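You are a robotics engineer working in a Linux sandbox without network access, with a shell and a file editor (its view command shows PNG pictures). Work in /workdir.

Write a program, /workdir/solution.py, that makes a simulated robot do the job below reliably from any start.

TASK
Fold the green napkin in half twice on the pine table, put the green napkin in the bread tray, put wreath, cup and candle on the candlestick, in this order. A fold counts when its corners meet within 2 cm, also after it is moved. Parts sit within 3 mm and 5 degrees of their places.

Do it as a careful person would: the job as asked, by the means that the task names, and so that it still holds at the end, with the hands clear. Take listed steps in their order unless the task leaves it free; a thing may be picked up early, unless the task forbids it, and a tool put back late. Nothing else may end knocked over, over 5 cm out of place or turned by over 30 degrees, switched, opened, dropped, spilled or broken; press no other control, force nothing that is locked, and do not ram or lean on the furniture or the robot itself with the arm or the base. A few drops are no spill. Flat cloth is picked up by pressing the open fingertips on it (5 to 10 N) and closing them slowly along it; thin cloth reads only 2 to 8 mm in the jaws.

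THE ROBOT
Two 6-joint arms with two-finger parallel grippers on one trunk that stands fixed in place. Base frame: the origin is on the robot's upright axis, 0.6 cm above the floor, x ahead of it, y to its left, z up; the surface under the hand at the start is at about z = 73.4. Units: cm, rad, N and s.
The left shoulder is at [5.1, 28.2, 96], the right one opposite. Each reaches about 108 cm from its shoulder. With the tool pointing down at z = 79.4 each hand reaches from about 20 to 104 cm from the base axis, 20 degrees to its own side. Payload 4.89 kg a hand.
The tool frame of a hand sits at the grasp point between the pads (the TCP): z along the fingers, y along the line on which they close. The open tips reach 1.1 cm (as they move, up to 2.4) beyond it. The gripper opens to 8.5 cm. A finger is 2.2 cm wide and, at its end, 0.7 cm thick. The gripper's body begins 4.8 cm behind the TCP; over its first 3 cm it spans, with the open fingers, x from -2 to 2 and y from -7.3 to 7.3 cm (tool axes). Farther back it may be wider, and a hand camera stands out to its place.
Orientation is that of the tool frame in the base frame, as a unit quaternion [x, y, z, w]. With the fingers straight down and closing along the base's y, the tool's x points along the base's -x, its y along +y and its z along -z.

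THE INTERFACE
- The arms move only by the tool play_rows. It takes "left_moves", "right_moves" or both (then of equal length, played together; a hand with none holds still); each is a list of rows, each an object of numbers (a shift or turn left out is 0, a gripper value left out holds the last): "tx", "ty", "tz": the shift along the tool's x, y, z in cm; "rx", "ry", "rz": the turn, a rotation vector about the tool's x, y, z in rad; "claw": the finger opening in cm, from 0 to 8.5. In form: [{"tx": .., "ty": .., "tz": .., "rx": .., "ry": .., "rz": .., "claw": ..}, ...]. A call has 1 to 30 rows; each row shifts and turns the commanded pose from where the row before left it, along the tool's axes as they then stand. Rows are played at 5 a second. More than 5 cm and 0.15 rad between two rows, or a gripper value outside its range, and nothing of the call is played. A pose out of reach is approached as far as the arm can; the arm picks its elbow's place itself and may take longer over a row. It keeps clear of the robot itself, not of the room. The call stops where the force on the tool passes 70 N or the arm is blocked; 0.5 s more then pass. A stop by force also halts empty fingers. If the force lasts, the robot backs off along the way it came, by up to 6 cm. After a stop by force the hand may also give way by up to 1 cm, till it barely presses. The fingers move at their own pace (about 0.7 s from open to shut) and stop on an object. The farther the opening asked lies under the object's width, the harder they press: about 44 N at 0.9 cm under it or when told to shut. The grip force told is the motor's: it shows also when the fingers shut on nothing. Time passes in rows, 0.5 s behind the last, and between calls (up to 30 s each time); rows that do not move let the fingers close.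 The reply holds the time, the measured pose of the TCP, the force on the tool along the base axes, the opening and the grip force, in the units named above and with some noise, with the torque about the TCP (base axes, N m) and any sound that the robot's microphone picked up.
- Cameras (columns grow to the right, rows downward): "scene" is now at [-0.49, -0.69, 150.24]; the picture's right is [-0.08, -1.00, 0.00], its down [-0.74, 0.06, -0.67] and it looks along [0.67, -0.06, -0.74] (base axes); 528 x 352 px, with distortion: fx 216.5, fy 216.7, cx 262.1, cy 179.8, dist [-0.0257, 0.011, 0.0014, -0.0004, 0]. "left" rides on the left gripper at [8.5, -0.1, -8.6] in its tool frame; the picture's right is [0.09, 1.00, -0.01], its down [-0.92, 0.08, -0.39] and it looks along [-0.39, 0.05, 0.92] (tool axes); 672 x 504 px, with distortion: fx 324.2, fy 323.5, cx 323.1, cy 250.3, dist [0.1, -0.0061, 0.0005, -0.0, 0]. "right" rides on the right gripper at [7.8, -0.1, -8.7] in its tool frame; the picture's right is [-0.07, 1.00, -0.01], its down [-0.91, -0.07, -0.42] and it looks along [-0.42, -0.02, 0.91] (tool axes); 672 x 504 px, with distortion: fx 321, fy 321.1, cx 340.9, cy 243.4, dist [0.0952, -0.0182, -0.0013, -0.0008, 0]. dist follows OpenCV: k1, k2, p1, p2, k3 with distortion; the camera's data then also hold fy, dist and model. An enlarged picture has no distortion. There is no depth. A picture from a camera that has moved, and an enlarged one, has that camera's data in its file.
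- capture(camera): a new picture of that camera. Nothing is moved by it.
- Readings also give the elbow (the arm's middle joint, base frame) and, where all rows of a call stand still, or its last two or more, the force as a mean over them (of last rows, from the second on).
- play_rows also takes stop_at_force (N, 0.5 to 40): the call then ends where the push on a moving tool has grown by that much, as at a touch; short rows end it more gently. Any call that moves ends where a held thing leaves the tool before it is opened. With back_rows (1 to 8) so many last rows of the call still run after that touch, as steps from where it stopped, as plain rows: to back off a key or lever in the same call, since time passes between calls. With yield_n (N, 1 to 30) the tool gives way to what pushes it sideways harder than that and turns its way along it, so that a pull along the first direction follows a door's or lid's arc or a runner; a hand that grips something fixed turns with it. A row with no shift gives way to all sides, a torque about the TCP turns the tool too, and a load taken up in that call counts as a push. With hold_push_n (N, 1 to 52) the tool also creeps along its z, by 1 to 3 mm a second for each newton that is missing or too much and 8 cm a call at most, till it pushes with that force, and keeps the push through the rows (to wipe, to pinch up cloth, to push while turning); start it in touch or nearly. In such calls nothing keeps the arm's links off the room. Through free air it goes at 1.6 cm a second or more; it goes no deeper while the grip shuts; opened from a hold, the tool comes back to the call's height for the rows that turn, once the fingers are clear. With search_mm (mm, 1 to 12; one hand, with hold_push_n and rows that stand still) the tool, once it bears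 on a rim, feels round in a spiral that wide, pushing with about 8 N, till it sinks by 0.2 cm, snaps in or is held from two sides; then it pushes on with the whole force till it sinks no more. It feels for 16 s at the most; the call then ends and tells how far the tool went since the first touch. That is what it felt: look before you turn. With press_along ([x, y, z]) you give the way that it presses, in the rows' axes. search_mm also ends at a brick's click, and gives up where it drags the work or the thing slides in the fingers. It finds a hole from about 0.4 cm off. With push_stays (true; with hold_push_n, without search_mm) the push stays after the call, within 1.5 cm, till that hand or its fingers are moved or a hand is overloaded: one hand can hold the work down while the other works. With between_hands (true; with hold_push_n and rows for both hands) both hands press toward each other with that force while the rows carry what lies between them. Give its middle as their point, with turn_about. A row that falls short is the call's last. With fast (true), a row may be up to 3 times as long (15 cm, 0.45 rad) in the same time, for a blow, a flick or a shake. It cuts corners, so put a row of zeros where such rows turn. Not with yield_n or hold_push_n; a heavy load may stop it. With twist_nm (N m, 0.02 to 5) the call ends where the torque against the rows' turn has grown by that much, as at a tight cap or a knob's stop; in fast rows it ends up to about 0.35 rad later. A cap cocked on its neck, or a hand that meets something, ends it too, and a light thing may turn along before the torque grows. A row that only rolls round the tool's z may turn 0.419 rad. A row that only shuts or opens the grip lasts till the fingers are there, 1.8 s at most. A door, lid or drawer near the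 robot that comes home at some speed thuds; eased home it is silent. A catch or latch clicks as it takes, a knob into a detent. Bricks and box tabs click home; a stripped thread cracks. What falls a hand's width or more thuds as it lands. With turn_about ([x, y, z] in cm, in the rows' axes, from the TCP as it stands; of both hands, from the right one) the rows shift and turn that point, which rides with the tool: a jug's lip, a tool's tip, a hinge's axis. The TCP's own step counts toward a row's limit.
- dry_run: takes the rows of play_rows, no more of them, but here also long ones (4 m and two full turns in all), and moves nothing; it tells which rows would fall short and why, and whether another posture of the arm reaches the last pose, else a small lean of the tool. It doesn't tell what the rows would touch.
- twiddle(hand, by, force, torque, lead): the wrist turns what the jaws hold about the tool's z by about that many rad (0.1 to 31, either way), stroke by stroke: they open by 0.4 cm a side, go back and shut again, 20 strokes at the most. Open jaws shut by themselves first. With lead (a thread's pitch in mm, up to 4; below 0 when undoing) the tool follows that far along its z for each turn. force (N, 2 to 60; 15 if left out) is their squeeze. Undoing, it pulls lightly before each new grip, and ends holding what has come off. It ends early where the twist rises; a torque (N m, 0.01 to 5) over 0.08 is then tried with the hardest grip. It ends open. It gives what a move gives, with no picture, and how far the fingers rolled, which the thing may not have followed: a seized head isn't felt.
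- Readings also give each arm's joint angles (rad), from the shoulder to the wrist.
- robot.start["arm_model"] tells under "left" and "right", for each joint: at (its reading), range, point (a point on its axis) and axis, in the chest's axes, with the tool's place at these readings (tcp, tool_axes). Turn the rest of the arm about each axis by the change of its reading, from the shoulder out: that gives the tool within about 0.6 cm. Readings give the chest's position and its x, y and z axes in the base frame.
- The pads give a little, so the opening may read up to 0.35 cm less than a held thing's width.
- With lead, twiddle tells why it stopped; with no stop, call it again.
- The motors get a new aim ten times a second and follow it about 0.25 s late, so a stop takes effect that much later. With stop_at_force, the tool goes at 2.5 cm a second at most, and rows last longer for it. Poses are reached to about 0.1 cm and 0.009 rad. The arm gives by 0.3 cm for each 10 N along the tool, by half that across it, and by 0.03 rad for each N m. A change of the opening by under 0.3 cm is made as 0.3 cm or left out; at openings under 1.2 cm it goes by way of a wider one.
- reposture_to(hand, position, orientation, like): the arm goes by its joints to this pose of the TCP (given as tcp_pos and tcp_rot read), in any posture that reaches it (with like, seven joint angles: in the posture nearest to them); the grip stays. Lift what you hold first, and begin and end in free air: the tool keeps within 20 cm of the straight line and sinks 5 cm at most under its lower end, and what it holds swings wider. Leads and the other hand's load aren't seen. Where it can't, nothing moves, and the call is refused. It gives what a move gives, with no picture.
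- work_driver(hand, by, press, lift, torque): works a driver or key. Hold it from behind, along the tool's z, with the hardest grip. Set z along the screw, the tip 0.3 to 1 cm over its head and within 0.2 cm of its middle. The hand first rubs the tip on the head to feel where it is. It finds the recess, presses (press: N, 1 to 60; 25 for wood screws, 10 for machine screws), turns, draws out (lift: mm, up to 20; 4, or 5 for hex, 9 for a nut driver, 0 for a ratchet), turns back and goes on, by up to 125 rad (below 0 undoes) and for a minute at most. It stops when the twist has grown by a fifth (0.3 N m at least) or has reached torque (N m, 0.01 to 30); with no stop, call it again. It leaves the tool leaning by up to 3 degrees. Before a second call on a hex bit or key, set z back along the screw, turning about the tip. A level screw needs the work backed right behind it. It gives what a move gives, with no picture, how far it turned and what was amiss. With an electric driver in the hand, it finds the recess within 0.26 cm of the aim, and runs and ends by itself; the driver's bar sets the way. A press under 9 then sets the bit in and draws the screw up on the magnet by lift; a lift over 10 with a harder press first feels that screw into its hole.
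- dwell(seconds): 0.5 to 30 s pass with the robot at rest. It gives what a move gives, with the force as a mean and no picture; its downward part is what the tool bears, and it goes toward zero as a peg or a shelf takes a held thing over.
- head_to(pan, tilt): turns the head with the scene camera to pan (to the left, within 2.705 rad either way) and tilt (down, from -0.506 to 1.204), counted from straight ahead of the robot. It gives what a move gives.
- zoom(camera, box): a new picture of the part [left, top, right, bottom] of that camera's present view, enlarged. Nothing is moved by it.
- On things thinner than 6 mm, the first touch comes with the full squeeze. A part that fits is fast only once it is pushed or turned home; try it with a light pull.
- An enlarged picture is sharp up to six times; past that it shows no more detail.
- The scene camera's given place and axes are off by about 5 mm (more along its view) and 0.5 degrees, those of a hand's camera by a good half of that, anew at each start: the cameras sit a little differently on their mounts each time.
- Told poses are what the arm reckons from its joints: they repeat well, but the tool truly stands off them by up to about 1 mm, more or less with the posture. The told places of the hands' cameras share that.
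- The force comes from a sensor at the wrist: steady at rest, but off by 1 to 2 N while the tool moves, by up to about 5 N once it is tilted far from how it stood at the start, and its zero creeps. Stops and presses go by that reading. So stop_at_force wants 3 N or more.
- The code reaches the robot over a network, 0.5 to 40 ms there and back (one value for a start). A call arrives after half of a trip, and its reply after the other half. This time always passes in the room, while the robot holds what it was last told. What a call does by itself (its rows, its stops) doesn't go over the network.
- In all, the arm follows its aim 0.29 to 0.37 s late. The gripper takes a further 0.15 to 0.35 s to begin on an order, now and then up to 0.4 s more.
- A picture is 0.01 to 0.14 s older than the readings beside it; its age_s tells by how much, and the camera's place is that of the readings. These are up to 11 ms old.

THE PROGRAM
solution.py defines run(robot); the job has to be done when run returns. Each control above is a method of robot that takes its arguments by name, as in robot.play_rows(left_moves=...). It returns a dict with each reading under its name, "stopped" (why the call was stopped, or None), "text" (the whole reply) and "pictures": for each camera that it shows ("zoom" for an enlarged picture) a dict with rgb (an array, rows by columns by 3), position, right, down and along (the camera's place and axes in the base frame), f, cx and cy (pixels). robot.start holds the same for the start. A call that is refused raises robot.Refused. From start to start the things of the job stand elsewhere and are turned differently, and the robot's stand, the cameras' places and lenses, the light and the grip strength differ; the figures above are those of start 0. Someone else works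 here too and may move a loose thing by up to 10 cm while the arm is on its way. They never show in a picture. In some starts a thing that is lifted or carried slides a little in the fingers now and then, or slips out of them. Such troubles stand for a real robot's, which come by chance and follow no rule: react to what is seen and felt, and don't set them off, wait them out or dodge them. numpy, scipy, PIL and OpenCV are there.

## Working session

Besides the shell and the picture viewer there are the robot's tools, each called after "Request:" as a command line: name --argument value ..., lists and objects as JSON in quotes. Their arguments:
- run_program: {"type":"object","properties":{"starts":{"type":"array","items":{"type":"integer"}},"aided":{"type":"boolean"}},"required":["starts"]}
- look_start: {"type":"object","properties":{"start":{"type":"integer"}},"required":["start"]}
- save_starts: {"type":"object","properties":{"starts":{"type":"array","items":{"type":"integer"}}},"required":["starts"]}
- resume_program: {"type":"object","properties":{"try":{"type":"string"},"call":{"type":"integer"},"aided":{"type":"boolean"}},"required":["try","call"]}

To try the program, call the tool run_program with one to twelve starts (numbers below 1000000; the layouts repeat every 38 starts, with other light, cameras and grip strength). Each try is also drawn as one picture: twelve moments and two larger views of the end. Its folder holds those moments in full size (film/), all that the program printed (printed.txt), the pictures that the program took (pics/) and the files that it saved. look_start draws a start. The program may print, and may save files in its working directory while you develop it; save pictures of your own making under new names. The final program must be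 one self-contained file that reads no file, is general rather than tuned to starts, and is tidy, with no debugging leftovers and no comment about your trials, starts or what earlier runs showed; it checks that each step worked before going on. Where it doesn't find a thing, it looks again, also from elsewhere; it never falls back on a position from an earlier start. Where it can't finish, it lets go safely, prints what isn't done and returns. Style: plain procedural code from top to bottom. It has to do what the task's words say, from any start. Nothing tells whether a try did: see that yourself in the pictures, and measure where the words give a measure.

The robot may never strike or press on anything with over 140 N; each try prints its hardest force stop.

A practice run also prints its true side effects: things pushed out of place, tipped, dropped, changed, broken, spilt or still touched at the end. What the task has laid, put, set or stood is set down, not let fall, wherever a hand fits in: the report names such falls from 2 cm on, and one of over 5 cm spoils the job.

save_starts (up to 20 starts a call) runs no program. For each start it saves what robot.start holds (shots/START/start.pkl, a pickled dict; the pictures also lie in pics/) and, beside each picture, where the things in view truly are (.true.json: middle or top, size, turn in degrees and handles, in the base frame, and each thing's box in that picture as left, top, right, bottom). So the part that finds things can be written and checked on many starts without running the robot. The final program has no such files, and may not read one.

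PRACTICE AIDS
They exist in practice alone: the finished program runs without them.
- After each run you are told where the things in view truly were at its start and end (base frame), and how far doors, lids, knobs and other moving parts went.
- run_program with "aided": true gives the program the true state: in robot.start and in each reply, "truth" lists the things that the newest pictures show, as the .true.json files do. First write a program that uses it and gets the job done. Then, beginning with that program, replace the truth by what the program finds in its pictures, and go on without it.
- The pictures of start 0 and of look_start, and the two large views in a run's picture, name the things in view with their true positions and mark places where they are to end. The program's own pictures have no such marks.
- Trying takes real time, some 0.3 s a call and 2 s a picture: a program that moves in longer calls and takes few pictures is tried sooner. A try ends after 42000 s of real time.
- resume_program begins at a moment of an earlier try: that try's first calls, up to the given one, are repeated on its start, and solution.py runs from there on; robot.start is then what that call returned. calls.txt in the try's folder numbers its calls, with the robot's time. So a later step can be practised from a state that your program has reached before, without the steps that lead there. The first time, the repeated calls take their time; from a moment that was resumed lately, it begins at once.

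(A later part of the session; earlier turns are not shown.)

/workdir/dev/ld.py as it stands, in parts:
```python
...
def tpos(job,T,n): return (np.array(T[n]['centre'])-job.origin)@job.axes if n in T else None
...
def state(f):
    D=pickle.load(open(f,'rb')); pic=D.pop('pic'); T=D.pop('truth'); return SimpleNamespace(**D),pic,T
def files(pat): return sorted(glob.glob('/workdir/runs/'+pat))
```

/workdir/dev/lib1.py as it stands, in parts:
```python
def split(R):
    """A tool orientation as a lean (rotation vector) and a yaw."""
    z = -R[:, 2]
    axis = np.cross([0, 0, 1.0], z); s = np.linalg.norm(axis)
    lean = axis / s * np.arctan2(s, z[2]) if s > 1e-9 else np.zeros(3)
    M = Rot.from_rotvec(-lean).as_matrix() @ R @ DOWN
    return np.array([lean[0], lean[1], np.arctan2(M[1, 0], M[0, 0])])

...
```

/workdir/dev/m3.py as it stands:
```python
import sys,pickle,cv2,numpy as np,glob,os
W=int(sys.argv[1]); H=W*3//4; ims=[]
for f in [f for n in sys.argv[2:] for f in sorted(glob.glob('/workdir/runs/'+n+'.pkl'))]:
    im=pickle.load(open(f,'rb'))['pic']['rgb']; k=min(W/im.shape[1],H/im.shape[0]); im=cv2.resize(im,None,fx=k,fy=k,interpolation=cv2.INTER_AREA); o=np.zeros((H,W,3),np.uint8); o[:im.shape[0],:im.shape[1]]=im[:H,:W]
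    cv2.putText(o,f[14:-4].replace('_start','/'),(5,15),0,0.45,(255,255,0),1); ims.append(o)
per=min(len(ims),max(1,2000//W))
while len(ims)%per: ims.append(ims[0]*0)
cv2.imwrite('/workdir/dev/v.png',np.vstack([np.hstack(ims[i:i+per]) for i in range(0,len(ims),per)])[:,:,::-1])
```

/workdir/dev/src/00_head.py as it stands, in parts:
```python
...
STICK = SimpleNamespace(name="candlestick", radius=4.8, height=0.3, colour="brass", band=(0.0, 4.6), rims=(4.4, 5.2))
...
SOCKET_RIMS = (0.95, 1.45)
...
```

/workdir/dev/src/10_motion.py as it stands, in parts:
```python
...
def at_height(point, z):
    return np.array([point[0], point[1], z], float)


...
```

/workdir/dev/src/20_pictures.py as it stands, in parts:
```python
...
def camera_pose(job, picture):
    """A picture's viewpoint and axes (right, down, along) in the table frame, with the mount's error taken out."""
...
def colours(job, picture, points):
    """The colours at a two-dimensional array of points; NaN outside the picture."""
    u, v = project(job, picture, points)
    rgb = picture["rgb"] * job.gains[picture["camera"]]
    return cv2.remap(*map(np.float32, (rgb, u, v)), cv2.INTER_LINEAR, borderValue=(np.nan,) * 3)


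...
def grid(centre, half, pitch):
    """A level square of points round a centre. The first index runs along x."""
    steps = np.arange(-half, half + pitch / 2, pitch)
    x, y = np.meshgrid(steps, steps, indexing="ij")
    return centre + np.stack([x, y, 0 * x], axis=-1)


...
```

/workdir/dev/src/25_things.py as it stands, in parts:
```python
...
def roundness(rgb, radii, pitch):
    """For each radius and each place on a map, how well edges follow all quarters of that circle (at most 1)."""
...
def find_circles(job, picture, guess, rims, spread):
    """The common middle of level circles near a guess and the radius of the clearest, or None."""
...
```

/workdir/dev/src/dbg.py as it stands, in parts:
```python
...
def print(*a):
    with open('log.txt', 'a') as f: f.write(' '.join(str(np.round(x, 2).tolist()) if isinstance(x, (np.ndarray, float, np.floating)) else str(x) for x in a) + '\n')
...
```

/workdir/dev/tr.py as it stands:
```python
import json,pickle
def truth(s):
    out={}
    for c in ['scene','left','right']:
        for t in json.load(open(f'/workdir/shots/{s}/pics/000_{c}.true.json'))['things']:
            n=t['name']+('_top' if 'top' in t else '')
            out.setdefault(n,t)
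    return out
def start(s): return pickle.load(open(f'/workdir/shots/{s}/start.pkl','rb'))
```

View /workdir/dev/v.png

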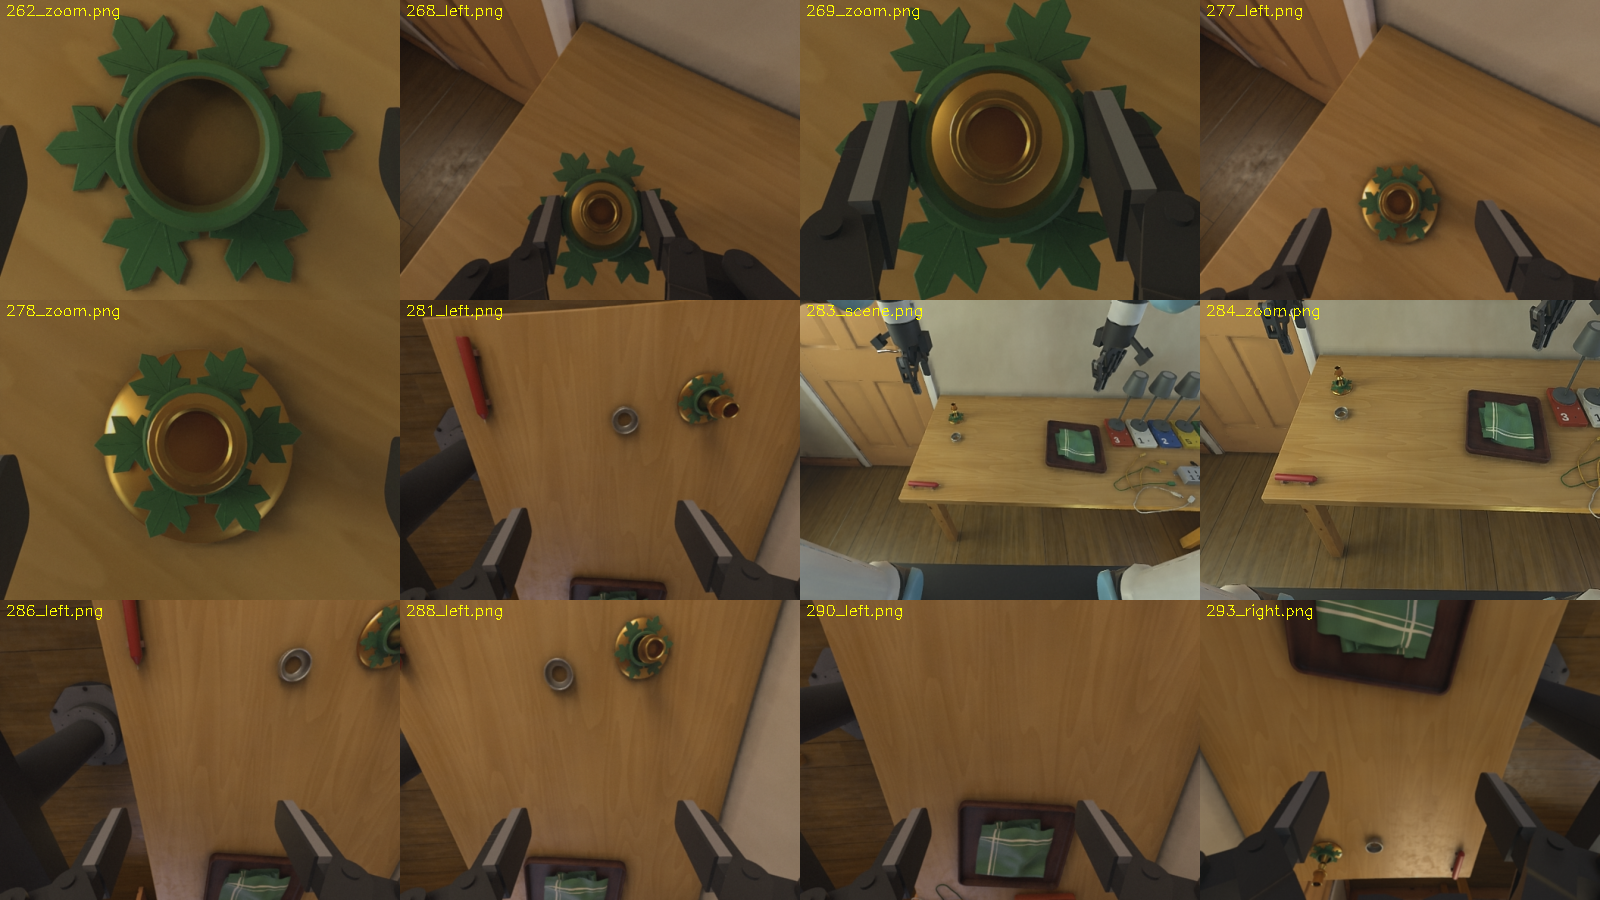

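```bash
cd /workdir/runs && for d in 054_start1952 046_start1914; do ls $d/pics | grep png | sed -n '26,80p' | sed 's/.png//' | tr '\n' ' '; echo; done
```

```text
075_scene 076_zoom 077_scene 078_zoom 079_scene 080_zoom 081_left 082_right 086_scene 087_zoom 088_left 089_right 094_scene 095_zoom 096_left 097_right 102_scene 103_zoom 104_left 105_right 119_scene 120_zoom 121_left 122_right 125_left 126_right 128_left 129_right 138_scene 139_zoom 140_left 141_right 142_scene 143_zoom 144_scene 145_zoom 146_scene 147_zoom 148_left 149_right 153_scene 154_zoom 155_left 156_right 161_scene 162_zoom 163_left 164_right 177_scene 178_zoom 179_left 180_right 183_left 184_right 192_scene 
075_scene 076_zoom 077_scene 078_zoom 079_scene 080_zoom 081_left 082_right 086_scene 087_zoom 088_left 089_right 094_scene 095_zoom 096_left 097_right 102_scene 103_zoom 104_left 105_right 119_scene 120_zoom 121_left 122_right 125_left 126_right 128_left 129_right 132_left 133_right 135_left 136_right 144_scene 145_zoom 146_left 147_right 148_scene 149_zoom 150_scene 151_zoom 152_scene 153_zoom 154_left 155_right 159_scene 160_zoom 161_left 162_right 167_scene 168_zoom 169_left 170_right 183_scene 184_zoom 185_left 
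```

```bash
cd /workdir/dev && cat > m4.py <<'E'
import sys,cv2,numpy as np,glob
W=int(sys.argv[1]); H=W*3//4; per=2000//W; ims=[]
for a in sys.argv[2:]:
    d,ns=a.split(':')
    for n in ns.split(','):
        f=glob.glob(f'/workdir/runs/{d}/pics/{int(n):03d}_*.png')[0]
        im=cv2.imread(f); k=min(W/im.shape[1],H/im.shape[0]); im=cv2.resize(im,None,fx=k,fy=k,interpolation=cv2.INTER_AREA); o=np.zeros((H,W,3),np.uint8); o[:im.shape[0],:im.shape[1]]=im[:H,:W]
        cv2.putText(o,f.split('start')[1].replace('/pics','')[:-4],(5,15),0,0.5,(0,255,255),1); ims.append(o)
per=min(per,len(ims))
while len(ims)%per: ims.append(ims[0]*0)
cv2.imwrite('/workdir/dev/v.png',np.vstack([np.hstack(ims[i:i+per]) for i in range(0,len(ims),per)]))
E
python3 m4.py 400 '054*1952:80,103,120,129,139' '046*1914:80,103,120,136,145'
```

```text
(no output)
```

View /workdir/dev/v.png

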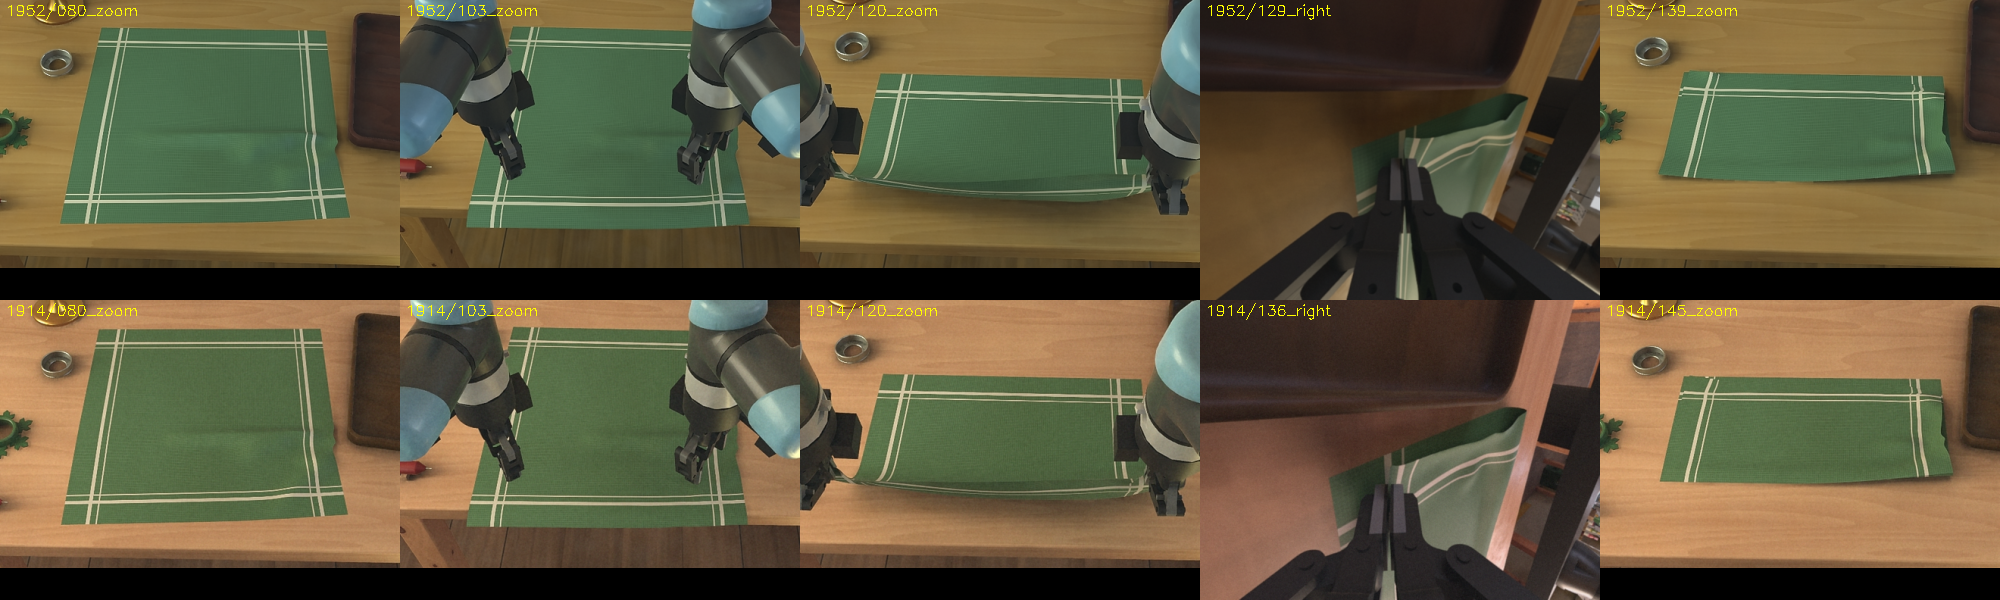

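```bash
cd /workdir/dev && cat > t28.py <<'E'
exec(open('ld.py').read())
import json
from multiprocessing import Pool
def one(f):
    job,pic,T=state(f)
    if job.socket is None or 'brass candlestick' not in T or 'leaf wreath' not in T: return
    s=tpos(job,T,'brass candlestick'); w=tpos(job,T,'leaf wreath'); c=tpos(job,T,'drip cup')
    eye=camera_pose(job,pic)[0]
    if np.linalg.norm((eye-s)[:2])<1.4:
        if np.linalg.norm((w-s)[:2])>1: return
        a=find_circles(job,pic,at_height(eye,0.3),STICK.rims,1.5); sa=job.dbg
        b=find_circles(job,pic,at_height(eye,job.socket[2]),SOCKET_RIMS,1.5); sb=job.dbg
        return ('ON',f[14:40],'cup' if np.linalg.norm((c-s)[:2])<1 else '',round(sa,2),a and round(np.linalg.norm((a[0]-s)[:2]),2),round(sb,2),b and round(np.linalg.norm((b[0]-s)[:2]),2))
    b=find_circles(job,pic,at_height(eye,job.socket[2]),SOCKET_RIMS,1.5)
    return ('OFF',f[14:40],round(job.dbg,2))
def off(f):
    job,pic,T=state(f); eye=camera_pose(job,pic)[0]; o=[]
    for d in ([2.2,0,0],[0,3,0],[-2.5,-2.5,0]):
        find_circles(job,pic,at_height(eye,job.socket[2])+d,SOCKET_RIMS,1.5); o.append(job.dbg)
    return o
F=files('0[34]*/*_locate_left*')
with Pool(6) as p: R=p.map(one,F); O=p.map(off,[f for f,r in zip(F,R) if r and r[0]=='ON'])
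ON=[r for r in R if r and r[0]=='ON']; OFF=[r for r in R if r and r[0]=='OFF']
print(len(ON),'foot score',np.sort([r[3] for r in ON]),'\nerr',np.sort([r[4] or 9 for r in ON])[-8:]); print('socket score',np.sort([r[5] for r in ON]),'\nerr',np.sort([9 if r[6] is None else r[6] for r in ON])[-8:])
print([r for r in ON if r[2]]); print(len(OFF),np.sort([r[2] for r in OFF])[-10:]); print(np.sort(np.ravel(O))[-12:])
E
nproc; time python3 t28.py
```

```text
2
38 foot score [0.34 0.36 0.37 0.4  0.42 0.43 0.44 0.44 0.45 0.45 0.47 0.47 0.47 0.47 0.47 0.47 0.47 0.48 0.48 0.5  0.5  0.51 0.51 0.52 0.52 0.54 0.55 0.55 0.55 0.56 0.57 0.57 0.57 0.57 0.57 0.58 0.59 0.64] 
err [0.13 0.13 0.14 0.15 0.17 0.18 0.19 0.19]
socket score [0.63 0.66 0.66 0.66 0.67 0.67 0.67 0.67 0.67 0.68 0.68 0.68 0.69 0.69 0.69 0.69 0.69 0.69 0.69 0.69 0.69 0.69 0.7  0.7  0.7  0.7  0.7  0.7  0.71 0.71 0.72 0.72 0.72 0.72 0.72 0.73 0.74 0.76] 
err [0.3  0.35 0.39 0.39 0.4  0.4  0.42 0.45]
[]
119 [0.88 0.88 0.88 0.88 0.89 0.89 0.89 0.89 0.89 0.91]
[0.3 0.3 0.3 0.3 0.3 0.3 0.3 0.3 0.3 0.3 0.3 0.3]
real	0m59.465s
user	1m54.548s
sys	0m1.118s
```

```bash
cd /workdir/dev && grep -h "^  socket" ../runs/044_*/log.txt ../runs/040_*/log.txt| cut -c10-30 | tr '\n' ' '; cat > t29.py <<'E'
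exec(open('ld.py').read())
for f in files('0[34]*/*_locate_left*'):
    job,pic,T=state(f)
    if job.socket is None or 'brass candlestick' not in T or 'leaf wreath' not in T: continue
    s=tpos(job,T,'brass candlestick'); w=tpos(job,T,'leaf wreath')
    eye=camera_pose(job,pic)[0]
    if np.linalg.norm((eye-s)[:2])<1.4 and np.linalg.norm((w-s)[:2])<1:
        b=find_circles(job,pic,at_height(eye,job.socket[2]),SOCKET_RIMS,1.5)
        print(f[14:33],'eye',(eye-s)[:2],round(eye[2],1),'old',(job.socket-s)[:2],'socket',(b[0]-s)[:2],round(b[1],2),pic.get('age_s'))
E
python3 t29.py
```

```text
[-0.11, 0.04, 0.0] 0. [-0.17, 0.04, 0.0] 0. [-0.07, 0.02, 0.0] 0. [0.0, 0.03, 0.0] 0.73 [-0.05, 0.05, 0.0] 0. [-0.07, 0.05, 0.0] 0. [0.03, 0.02, 0.0] 0.6 [0.0, 0.07, 0.0] 0.7 [0.02, -0.0, 0.0] 0.6 [-0.29, -0.06, 0.0] 0 [-0.03, 0.04, 0.0] 0. [0.0, 0.02, 0.0] 0.76 None 0.3 [-0.01, 0.02, 0.0] 0. [0.0, 0.01, 0.0] 0.76 [-0.05, 0.02, 0.0] 0. [-0.01, 0.04, 0.0] 0. [0.0, -0.02, 0.0] 0.6 [0.02, -0.0, 0.0] 0.7 [-0.05, 0.04, 0.0] 0. [-0.05, 0.03, 0.0] 0. 041_start41/090_loc eye [ 0.05 -0.03] 25.9 old [ 0.05 -0.03] socket [-0. -0.] 1.39 0.099
041_start48/086_loc eye [0.04 0.06] 26.4 old [0.08 0.04] socket [0.02 0.02] 1.32 0.083
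041_start54/082_loc eye [-0.04 -0.01] 26.6 old [-0.03 -0.03] socket [-0.06 -0.02] 1.42 0.017
041_start54/084_loc eye [-0.01  0.08] 26.6 old [-0.04 -0.04] socket [-0.06 -0.03] 1.42 0.034
041_start54/086_loc eye [0.04 0.04] 26.6 old [-0.04 -0.04] socket [-0.05 -0.01] 1.39 0.044
041_start54/088_loc eye [-0.04  0.1 ] 26.6 old [-0.04 -0.04] socket [-0.08  0.04] 1.39 0.028
041_start54/090_loc eye [-0.09  0.09] 26.6 old [-0.04 -0.04] socket [-0.1   0.05] 1.42 0.028
041_start54/092_loc eye [-0.08  0.02] 26.6 old [-0.03 -0.14] socket [-0.07 -0.04] 1.42 0.032
041_start54/094_loc eye [ 0.06 -0.05] 26.6 old [ 0.07 -0.13] socket [-0.02  0.04] 1.42 0.025
041_start57/082_loc eye [-0.09 -0.01] 26.4 old [-0.04 -0.03] socket [-0.09  0.  ] 1.39 0.032
041_start59/088_loc eye [ 0.04 -0.09] 26.5 old [ 0.07 -0.06] socket [ 0.02 -0.06] 1.39 0.09
042_start43/083_loc eye [-0.06 -0.15] 25.8 old [-0.04 -0.05] socket [-0.05 -0.06] 1.39 0.042
042_start43/085_loc eye [-0.06 -0.15] 25.8 old [-0.04 -0.06] socket [-0.04 -0.06] 1.39 0.021
042_start51/081_loc eye [ 0.04 -0.1 ] 26.5 old [-0.06 -0.13] socket [-0.31 -0.16] 1.35 0.024
042_start51/083_loc eye [ 0.02 -0.11] 26.6 old [-0.03 -0.14] socket [-0.37 -0.15] 1.35 0.027
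042_start61/086_loc eye [-0.11 -0.12] 26.8 old [-0.02 -0.16] socket [-0.06 -0.11] 1.39 0.038
042_start66/084_loc eye [-0.03 -0.01] 25.6 old [-0.07 -0.08] socket [-0.09 -0.04] 1.35 0.039
042_start67/092_loc eye [ 0.08 -0.  ] 26.3 old [-0.02 -0.05] socket [-0.02 -0.02] 1.42 0.098
042_start68/096_loc eye [ 0.07 -0.07] 26.5 old [ 0.04 -0.04] socket [-0.01  0.  ] 1.39 0.023
042_start68/102_loc eye [-0.09 -0.02] 26.4 old [-0.   -0.03] socket [-0.02 -0.01] 1.39 0.036
042_start69/084_loc eye [-0.1  -0.03] 26.2 old [-0.05 -0.18] socket [-0.41 -0.18] 1.32 0.053
042_start69/090_loc eye [-0.05  0.08] 25.8 old [-0.05 -0.19] socket [-0.35 -0.17] 1.32 0.035
042_start71/083_loc eye [ 0.01 -0.02] 26.2 old [-0.01 -0.06] socket [-0.02 -0.04] 1.39 0.03
042_start73/085_loc eye [0.03 0.05] 26.1 old [ 0.05 -0.03] socket [-0.3  -0.05] 1.35 0.033
044_start128/090_lo eye [-0.04 -0.07] 25.8 old [-0.07 -0.11] socket [-0.39 -0.16] 1.32 0.099
044_start68/082_loc eye [ 0.16 -0.06] 26.6 old [ 0.06 -0.05] socket [ 0.   -0.02] 1.39 0.03
044_start74/090_loc eye [ 0.11 -0.19] 26.5 old [ 0.05 -0.05] socket [ 0.02 -0.05] 1.12 0.036
044_start74/092_loc eye [ 0.06 -0.18] 26.5 old [ 0.07 -0.12] socket [ 0.03 -0.05] 1.08 0.045
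044_start75/082_loc eye [-0.04  0.09] 27.2 old [-0.04 -0.05] socket [-0.01 -0.01] 1.42 0.029
044_start77/086_loc eye [-0.04 -0.07] 26.4 old [-0.02 -0.08] socket [-0.37 -0.12] 1.35 0.043
044_start77/092_loc eye [ 0.09 -0.12] 26.4 old [ 0.01 -0.07] socket [-0.37 -0.15] 1.35 0.041
044_start78/086_loc eye [-0.17 -0.  ] 26.0 old [-0.08 -0.  ] socket [-0.1   0.03] 1.42 0.07
044_start82/095_loc eye [-0.03 -0.05] 25.7 old [-0.06 -0.08] socket [-0.08 -0.08] 1.42 0.017
044_start85/088_loc eye [-0.09 -0.07] 25.9 old [-0.12 -0.05] socket [-0.18 -0.03] 1.39 0.096
044_start88/087_loc eye [-0.02  0.02] 26.9 old [-0.   0.1] socket [-0.02  0.11] 1.39 0.027
044_start88/093_loc eye [-0.2   0.28] 26.7 old [-0.02  0.1 ] socket [-0.09  0.1 ] 1.39 0.028
044_start88/099_loc eye [-0.08  0.09] 26.7 old [-0.02  0.1 ] socket [0.01 0.1 ] 1.39 0.049
044_start96/083_loc eye [-0.02 -0.05] 26.4 old [ 0.   -0.08] socket [-0.07 -0.04] 1.42 0.048
```

```bash
cd /workdir/dev && cat > t30.py <<'E'
exec(open('ld.py').read())
from multiprocessing import Pool
def raw(job,picture,guess,rims,spread):
    pitch = 0.025 + 0.006 * rims[1]
    points, radii = grid(guess, rims[1] + spread + 0.2, pitch), np.arange(*rims, pitch)
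    score = roundness(colours(job, picture, points), radii, pitch)*(np.linalg.norm(points - guess, axis=-1) < spread)
    r,c=np.unravel_index((np.maximum(score-0.3,0)**2).sum(axis=0).argmax(),score.shape[1:])
    return score.max(),points[r,c]
def one(f):
    job,pic,T=state(f)
    if job.socket is None or 'brass candlestick' not in T or 'leaf wreath' not in T: return
    s=tpos(job,T,'brass candlestick'); w=tpos(job,T,'leaf wreath'); eye=camera_pose(job,pic)[0]
    if np.linalg.norm((eye-s)[:2])<1.4 and np.linalg.norm((w-s)[:2])<1:
        noise=max(raw(job,pic,at_height(eye,0.3)+d,STICK.rims,1.5)[0] for d in ([2.3,0,0],[0,-2.5,0]))
        e=lambda p:np.linalg.norm((p-s)[:2])
        g=at_height(eye,job.socket[2])
        return [noise,e(job.socket),e(find_circles(job,pic,at_height(eye,0.3),STICK.rims,1.5)[0]),e(raw(job,pic,g,SOCKET_RIMS,1.5)[1])]+[e(find_circles(job,pic,g,r,1.5)[0]) for r in (SOCKET_RIMS,(0.9,1.7),(0.9,2.0),(1.25,1.9))]
with Pool(2) as p: R=np.array([r for r in p.map(one,files('0[34]*/*_locate_left*')) if r])
print('noise old foot sockraw sock ...'); print(R.mean(0)); print(R.max(0))
E
time python3 t30.py; python3 m3.py 500 '044_start77/086*' '044_start78/086*' '042_start69/084*' '044_start128/090*'
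```

```text
noise old foot sockraw sock ...
[0.16 0.09 0.09 0.35 0.14 0.14 0.08 0.08]
[0.22 0.19 0.19 0.48 0.45 0.46 0.17 0.24]
real	1m38.518s
user	2m57.001s
sys	0m1.816s
```

View /workdir/dev/v.png

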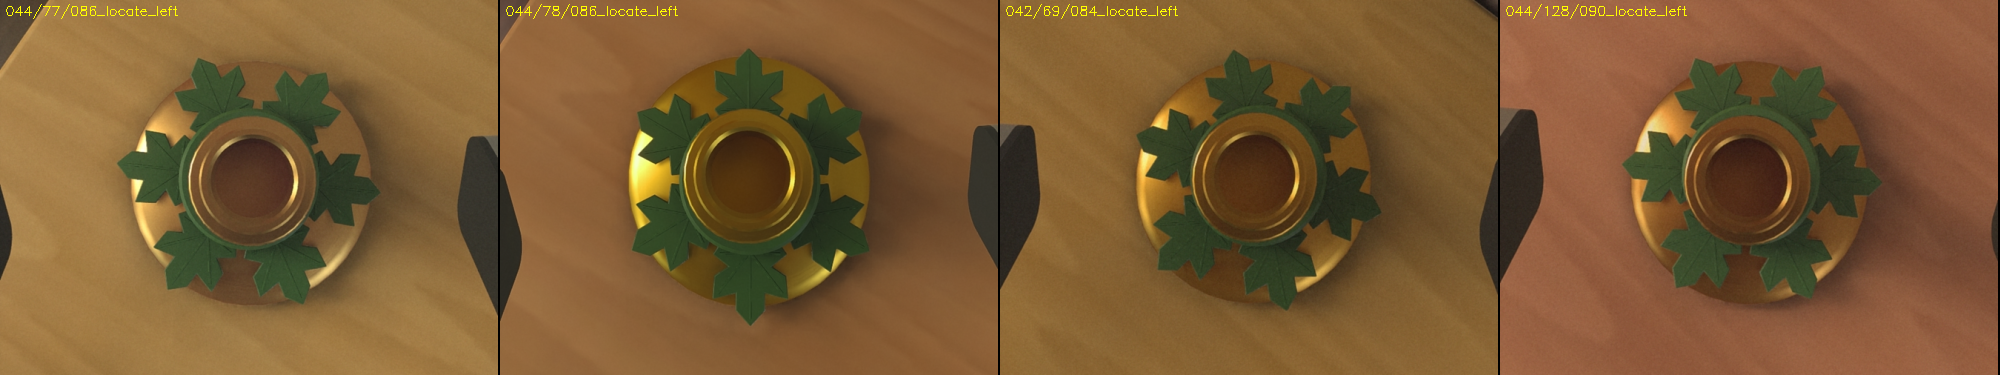

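```bash
cd /workdir/dev && wc -l src/*.py && cat src/60_parts.py
```

```text
   41 src/00_head.py
  166 src/10_motion.py
   98 src/20_pictures.py
  146 src/25_things.py
  161 src/30_survey.py
  404 src/40_cloth.py
  345 src/60_parts.py
   31 src/90_run.py
   51 src/dbg.py
 1443 total


# ---------------------------------------------------------------- the candlestick

def slanted(heading, lean=SLANT):
    """Tool axes with the fingers pointing down and along a heading, the camera on the upper side."""
    return turn_z(heading) @ turn_y(-lean) @ turn_z(np.pi) @ DOWN


def free_heading(job, place, at_stick=False):
    """A heading from which the slanted left hand can come down on a place."""
    for heading in (0.6, 1.0, 0.35, 1.4, -0.35, -0.6, 1.9, -1.0, -1.5, 2.4):
        poses = [tips_at(at_height(place, z) + along(heading), slanted(heading)) for z in (15, 8, 1)]
        if (at_stick or clear_of_stick(job, poses)) and in_reach(job, {"left": poses}):
            return heading
    raise RuntimeError("a part is out of the hand's reach")


def camera_over(job, place, z, heading, **options):
    """Puts the left camera straight above a place, with the fingertips at the given height."""
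    axes = slanted(heading)
    goal = at_height(place - axes @ job.left_camera, z - axes[2, 2] * tip_reach(0))
    return move(job, {"left": (goal, axes)}, **options)


def locate(job, thing, place=None):
    """Brings the left camera over a round thing. Returns its middle, its radius and the hand's heading."""
    for attempt in range(5):
        if attempt or place is None:
            place = search(job, thing.name, PART_VIEWS[max(attempt - 1, 0):], find_round_thing, thing)
        heading = free_heading(job, place, thing is STICK)
        rise(job, ["left"])
        camera_over(job, place, 13, heading, claw=8.5)
        found = look_for_circles(job, "left", at_height(place, thing.height), thing.rims, 1.5)
        if found:
            check(job, thing.name, found[0], found[1], job.dbg, heading)  #DBG
            return *found, heading
        print("  no circles", thing.name, job.dbg)  #DBG
    raise RuntimeError(f"the {thing.name} was not found")


def locate_stick(job):
    """Finds the top of the socket. The candlestick is as tall as its foot is wide."""
    place, radius, job.stick_heading = locate(job, STICK, job.socket)
    if not job.wreathed:
        job.socket = at_height(place, 2 * radius - 0.08)
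    elif np.linalg.norm((place - job.socket)[:2]) > 0.2:   # the bare foot gave the finer measure
        job.socket = at_height(place, job.socket[2])


def ring_grip(ring, bottom, heading):
    """The tool pose that holds wreath or cup with the middle of its underside at a given place."""
    return tips_at(bottom + ring.grip * UP + 0.7 * along(heading), slanted(heading), ring.width)


def holds(job, width):
    return abs(gap(job, "left") - width) < 0.7


def let_go(job, opening):
    set_claw(job, "left", opening)
    shift(job, ["left"], 1.5 * UP, step=1)
    job.picked_at = None


def put_back(job):
    """Sets down what the left hand still holds where it was picked up."""
    if job.picked_at and gap(job, "left") > 1:
        for place, axes in (pose(job, "left"), job.picked_at):
            move(job, {"left": (at_height(place, CLEAR + 8), axes)}, step=3)
        move(job, {"left": (job.picked_at[0] + 2 * UP, job.picked_at[1])}, step=3)
        shift(job, ["left"], -2.3 * UP, step=0.3, stop_at_force=4)
        let_go(job, min(gap(job, "left") + 2, 8.5))
    job.picked_at = None


def pick_ring(job, ring):
    place, _, heading = locate(job, ring)
    move(job, {"left": ring_grip(ring, at_height(place, 3), heading)})
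    found = look_for_circles(job, "left", place, ring.rims, 1)
    if not found:
        return False
    move(job, {"left": ring_grip(ring, at_height(found[0], 0), heading)}, claw=7, step=0.6, stop_at_force=12)
    set_claw(job, "left", ring.width - 1.2)
    print("  grip", gap(job, "left"), job.now["left_grasp_force"])  #DBG
    job.picked_at = pose(job, "left")
    if not holds(job, ring.width):
        let_go(job, 7.5)
    rise(job, ["left"], step=2)
    return holds(job, ring.width)


def centre_ring(job, ring):
    """Holds the ring right over the socket, and checks through its hole that the socket is still there."""
    move(job, {"left": ring_grip(ring, job.socket + 1.5 * UP, job.stick_heading)}, step=3)
    for _ in range(3):
        picture = look(job, "left", circle(job.socket + 3 * UP, 4))
        rim = find_circles(job, picture, job.socket + (1.5 + ring.height) * UP, ring.rims, 1.2)
        if not holds(job, ring.width) or not rim:
            return False
        check(job, ring.name, rim[0], job.dbg)  #DBG
        error = at_height(job.socket - rim[0], 0)
        if np.linalg.norm(error) < 0.06:
            break
        shift(job, ["left"], error)
    socket = find_circles(job, picture, job.socket, SOCKET_RIMS, 0.8)
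    print("  socket", socket and socket[0] - job.socket, job.dbg)  #DBG
    return bool(socket) and np.linalg.norm(socket[0] - job.socket) < 0.5


def lower_ring(job, ring):
    """Lowers the held ring till it rests, feeling for the way if it catches, and lets go."""
    seated = ring_grip(ring, job.socket * [1, 1, ring.seat], job.stick_heading)[0][2]
    for _ in range(3):
        shift(job, ["left"], (seated - 0.8 - pose(job, "left")[0][2]) * UP, step=0.35, stop_at_force=4)
        place, axes = pose(job, "left")
        print("  above seat", place[2] - seated)  #DBG
        if place[2] < seated + 1.0 or not holds(job, ring.width):
            let_go(job, 7.5)
            return
        play(job, {"left": [{}] * 3}, hold_push_n=8, search_mm=5, press_along=(-UP @ axes).tolist())


def fit_ring(job, ring):
    """One try at taking wreath or cup from the table to its seat."""
    if pick_ring(job, ring) and centre_ring(job, ring):
        lower_ring(job, ring)
    put_back(job)


def wreath_offset(job):
    """How far the wreath sits off the candlestick's axis: its six leaves look alike from its middle. Or None."""
    centre = job.socket * [1, 1, WREATH.seat] + 0.3 * UP
    picture = look(job, "left", circle(centre, 7))
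    spokes = circle(0, 1, 180)[:, None] * np.arange(3.2, 5.2, 0.1)[:, None]

    def likeness(offset):
        greenness = np.log(np.nan_to_num(colours(job, picture, centre + offset + spokes)) + 8) @ [-1, 1, 0]
        return greenness.reshape(6, 30, -1).mean(axis=0).std(axis=0).mean()

    offset = np.zeros(3)
    for half, step in ((0.75, 0.15), (0.12, 0.03)):
        offset = max(grid(offset, half, step).reshape(-1, 3), key=likeness)
    job.dbg = likeness(offset); print("  leaves", job.dbg)  #DBG
    return offset if likeness(offset) > 0.07 else None


def put_wreath(job):
    nudges = 0
    for _ in range(8):
        locate_stick(job)
        offset = wreath_offset(job)
        if offset is None:
            fit_ring(job, WREATH)
            continue
        job.wreathed = True
        print("  offset", offset); result(job, "wreath")  #DBG
        if np.linalg.norm(offset) < (0.2, 0.24, 0.3)[min(nudges, 2)]:
            return
        move(job, {"left": ring_grip(WREATH, job.socket + offset, job.stick_heading)}, claw=7.5)
        shift(job, ["left"], (WREATH.seat - 1) * job.socket[2] * UP, step=0.5, stop_at_force=8)
        set_claw(job, "left", WREATH.width - 1.2)
        shift(job, ["left"], 0.6 * UP - offset, step=0.3)
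        lower_ring(job, WREATH)
        nudges += 1
    raise RuntimeError("the wreath does not sit in its place")


def cup_is_seated(job):
    """Whether the scene camera finds the cup's rim round the socket at the height of its seat."""
    park(job)
    rim = job.socket * [1, 1, CUP.seat] + CUP.height * UP
    found = look_for_circles(job, "scene", rim, CUP.rims, 1.5)
    print("  cup rim", found and found[0] - rim, job.dbg); result(job, "cup")  #DBG
    return bool(found) and np.linalg.norm(found[0] - rim) < 0.7


def put_cup(job):
    for _ in range(8):
        fit_ring(job, CUP)
        if cup_is_seated(job):
            return
        locate_stick(job)
        if cup_is_seated(job):
            return
    raise RuntimeError("the cup does not sit in its place")


def candle_outline(job, picture, start, end, across):
    """Middles and widths of the red body on cuts along a line, one per millimetre. The width is 0 where there is none."""
    line = np.linspace(start, end, round(np.linalg.norm(end - start) / 0.1))
    points = line[:, None] + np.arange(-3, 3, 0.03)[:, None] * across
    rgb = cv2.blur(np.nan_to_num(colours(job, picture, points)), (3, 3))
    redness = rgb @ [1, -2, 1] / (rgb[..., 0] + 20)
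    red = redness > max(0.2, (np.percentile(redness, 93) + max(np.percentile(redness, 40), 0)) / 2)
    red = ndimage.binary_closing(ndimage.binary_opening(red, np.ones((3, 9))), np.ones((1, 25)))
    counts = red.sum(axis=1)
    return (points * red[..., None]).sum(axis=1) / np.maximum(counts, 1)[:, None], 0.03 * counts


def find_lying_candle(job, centre, heading):
    """The middle of the candle's blunt foot and the heading from its point to the foot, or None."""
    picture, half = look(job, "left", circle(centre, 10)), 10 * along(heading)
    middles, widths = candle_outline(job, picture, centre - half, centre + half, along(heading + np.pi / 2))
    body, shaft = np.flatnonzero(widths > 0.6), middles[np.abs(widths - CANDLE_WIDTH) < 0.4]
    if not 120 < len(body) < 170 or len(shaft) < 80 or body[0] < 3 or body[-1] > len(widths) - 4:
        return None
    heading = heading_of(shaft[-40:].mean(axis=0) - shaft[:40].mean(axis=0))
    if widths[body[:12]].sum() > widths[body[-12:]].sum():
        body, heading = body[::-1], wrap(heading + np.pi)
    return shaft.mean(axis=0) + (middles[body[-1]] - shaft.mean(axis=0)) @ along(heading) * along(heading), heading


def pick_candle(job):
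    """Takes the candle by its middle. Returns its foot and its axis in the tool frame, or None."""
    corners = search(job, "candle", PART_VIEWS, find_patch, "red", 2.3, 13.8, 1.4)
    start, end = sides(corners)[np.argmax(side_lengths(corners))]
    centre, heading = corners.mean(axis=0), heading_of(end - start) % np.pi
    for z in (13, 13, 6):
        for lean in (SLANT, 0.45, 0.2, 0):
            poses = [tips_at(at_height(centre - back * along(heading), height), slanted(heading, lean))
                     for back, height in ((4 * lean, z), (0, 1))]
            if clear_of_stick(job, poses) and in_reach(job, {"left": poses}):
                break
        move(job, {"left": poses[0]}, claw=8.5)
        found = find_lying_candle(job, centre, heading)
        if not found:
            return None
        foot, heading = found
        centre = foot - 7.2 * along(heading)
    check(job, "candle", centre, heading, lean)  #DBG
    set_claw(job, "left", 3.8)
    tips = at_height(centre, 0.7 + 1.1 * np.sin(lean)) + 1.2 * lean * along(heading)
    move(job, {"left": tips_at(tips + 2.5 * UP, slanted(heading, lean))})
    shift(job, ["left"], -2.5 * UP, step=0.4, stop_at_force=6)
    set_claw(job, "left", 0)
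    place, axes = job.picked_at = pose(job, "left")
    print("  grip", gap(job, "left"), job.now["left_grasp_force"], place - tips_at(tips, axes)[0])  #DBG
    if not holds(job, CANDLE_WIDTH):
        let_go(job, min(gap(job, "left") + 2, 8.5))
    rise(job, ["left"], step=2)
    return SimpleNamespace(foot=(foot - place) @ axes, axis=-along(heading) @ axes) if holds(job, CANDLE_WIDTH) else None


def sight_candle(job, picture):
    """The plane through the camera that holds the upright candle's axis, and the heights of its ends. Or None."""
    eye = camera_pose(job, picture)[0]
    across = along(heading_of(job.socket - eye) + np.pi / 2)
    middles, widths = candle_outline(job, picture, job.socket + UP, job.socket + 18 * UP, across)
    full = np.abs(widths - CANDLE_WIDTH) < 0.35
    if full.sum() < 25:
        return None
    shaft = middles[np.abs(widths - np.median(widths[full])) < 0.1]
    slope = (eye[2] - job.socket[2]) / np.linalg.norm((eye - job.socket)[:2])
    heights = middles[widths > 0.6, 2]
    return SimpleNamespace(eye=eye, normal=np.linalg.svd(shaft - eye)[2][2],
                           foot=heights[0] + 0.42 * CANDLE_WIDTH * slope, top=heights[-1])


def crossing(eyes, normals, z):
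    """The point at this height on two planes."""
    return np.linalg.solve([*normals, UP], [normals[0] @ eyes[0], normals[1] @ eyes[1], z])


def measure_candle(job):
    """The upright candle's foot, axis and top height, and the socket if it shows, from two cameras. Or None."""
    column = np.vstack([circle(job.socket - UP, 3), circle(job.socket + 17 * UP, 3)])
    pictures = [look(job, camera, column) for camera in ("left", "scene")]
    views = [sight_candle(job, picture) for picture in pictures]
    if not all(views):
        print("  views", views)  #DBG
        return None
    eyes = [view.eye for view in views]
    foot, above = (crossing(eyes, [view.normal for view in views], views[1].foot + z) for z in (0, 1))
    rims = [find_circles(job, picture, job.socket, SOCKET_RIMS, 0.8) for picture in pictures]
    socket = None
    if all(rims):
        socket = crossing(eyes, [np.cross(rim[0] - eye, UP) for rim, eye in zip(rims, eyes)], job.socket[2])
    print("  candle off", foot - job.socket, np.degrees(above - foot)[:2], views[0].foot - views[1].foot, "top", views[1].top - job.socket[2], "socket", socket is not None and socket - job.socket); result(job, "candle")  #DBG
    return SimpleNamespace(foot=foot, axis=(above - foot) / np.linalg.norm(above - foot), top=views[1].top, socket=socket)


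def line_up_candle(job, held):
    """Turns the candle upright and brings its foot right over the socket."""
    for heading in (-0.9, -0.7, -0.5, -0.3, -0.1):
        axes = turn_z(heading) @ turn_y(np.arcsin(-held.axis[2]) - np.pi / 2) @ DOWN
        if in_reach(job, {"left": [(job.socket + z * UP - axes @ held.foot, axes) for z in (5, -3)]}):
            break
    shift(job, ["left"], 7 * UP, step=3)
    move(job, {"left": (job.socket + 5 * UP - axes @ held.foot, axes)}, step=3)
    for _ in range(5):
        if not holds(job, CANDLE_WIDTH):
            return False
        move(job, {"left": (job.socket + 2.5 * UP - axes @ held.foot, axes)}, step=0.5, stop_at_force=6)
        seen = measure_candle(job)
        if not seen or seen.socket is None:
            return False
        job.socket = seen.socket
        place, axes = pose(job, "left")
        held.foot, held.axis = (seen.foot - place) @ axes, seen.axis @ axes
        error = np.linalg.norm((seen.foot - job.socket)[:2])
        if error < 0.06 and np.linalg.norm(seen.axis[:2]) < 0.02:
            break
        axes = Rotation.from_rotvec(np.cross(seen.axis, UP)).as_matrix() @ axes
    return error < 0.3


def push_candle_home(job, held):
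    """Lowers the candle into the socket, presses it upright to the bottom and lets go."""
    place, axes = pose(job, "left")
    level = job.socket[2] - (axes @ held.foot)[2]   # the tool's height when the foot is at the socket's rim
    shift(job, ["left"], (level - 3.3 - place[2]) * UP, step=0.25, stop_at_force=4)
    for _ in range(4):
        depth = level - pose(job, "left")[0][2]
        print("  depth", depth)  #DBG
        if not holds(job, CANDLE_WIDTH):
            break
        feel = {} if depth > 1.5 else {"search_mm": 2 if depth > 0.4 else 5}
        play(job, {"left": [{}] * 4}, hold_push_n=15, press_along=(-UP @ axes).tolist(), **feel)
        seen = measure_candle(job)
        if seen and np.linalg.norm(seen.axis[:2]) > 0.02:
            shift(job, ["left"], -np.linalg.norm(held.foot) * at_height(seen.axis, 0), step=0.2)
        elif level - pose(job, "left")[0][2] > 1.8:
            break
    print("  depth", level - pose(job, "left")[0][2]); result(job, "candle")  #DBG
    if level - pose(job, "left")[0][2] > 1.8 or not holds(job, CANDLE_WIDTH):
        let_go(job, 6)
        shift(job, ["left"], 2 * UP - 7 * along(heading_of(axes[:, 2])), step=2, claw=8.5)


def candle_stands(job):
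    seen = measure_candle(job)
    return bool(seen) and np.linalg.norm(seen.axis[:2]) < 0.085 and abs(seen.top / job.socket[2] - 2.2) < 0.08


def put_candle(job):
    for _ in range(8):
        held = pick_candle(job)
        if held and line_up_candle(job, held):
            push_candle_home(job, held)
            if not job.picked_at and candle_stands(job):
                return
        put_back(job)
        locate_stick(job)
    raise RuntimeError("the candle does not stand in the socket")
```

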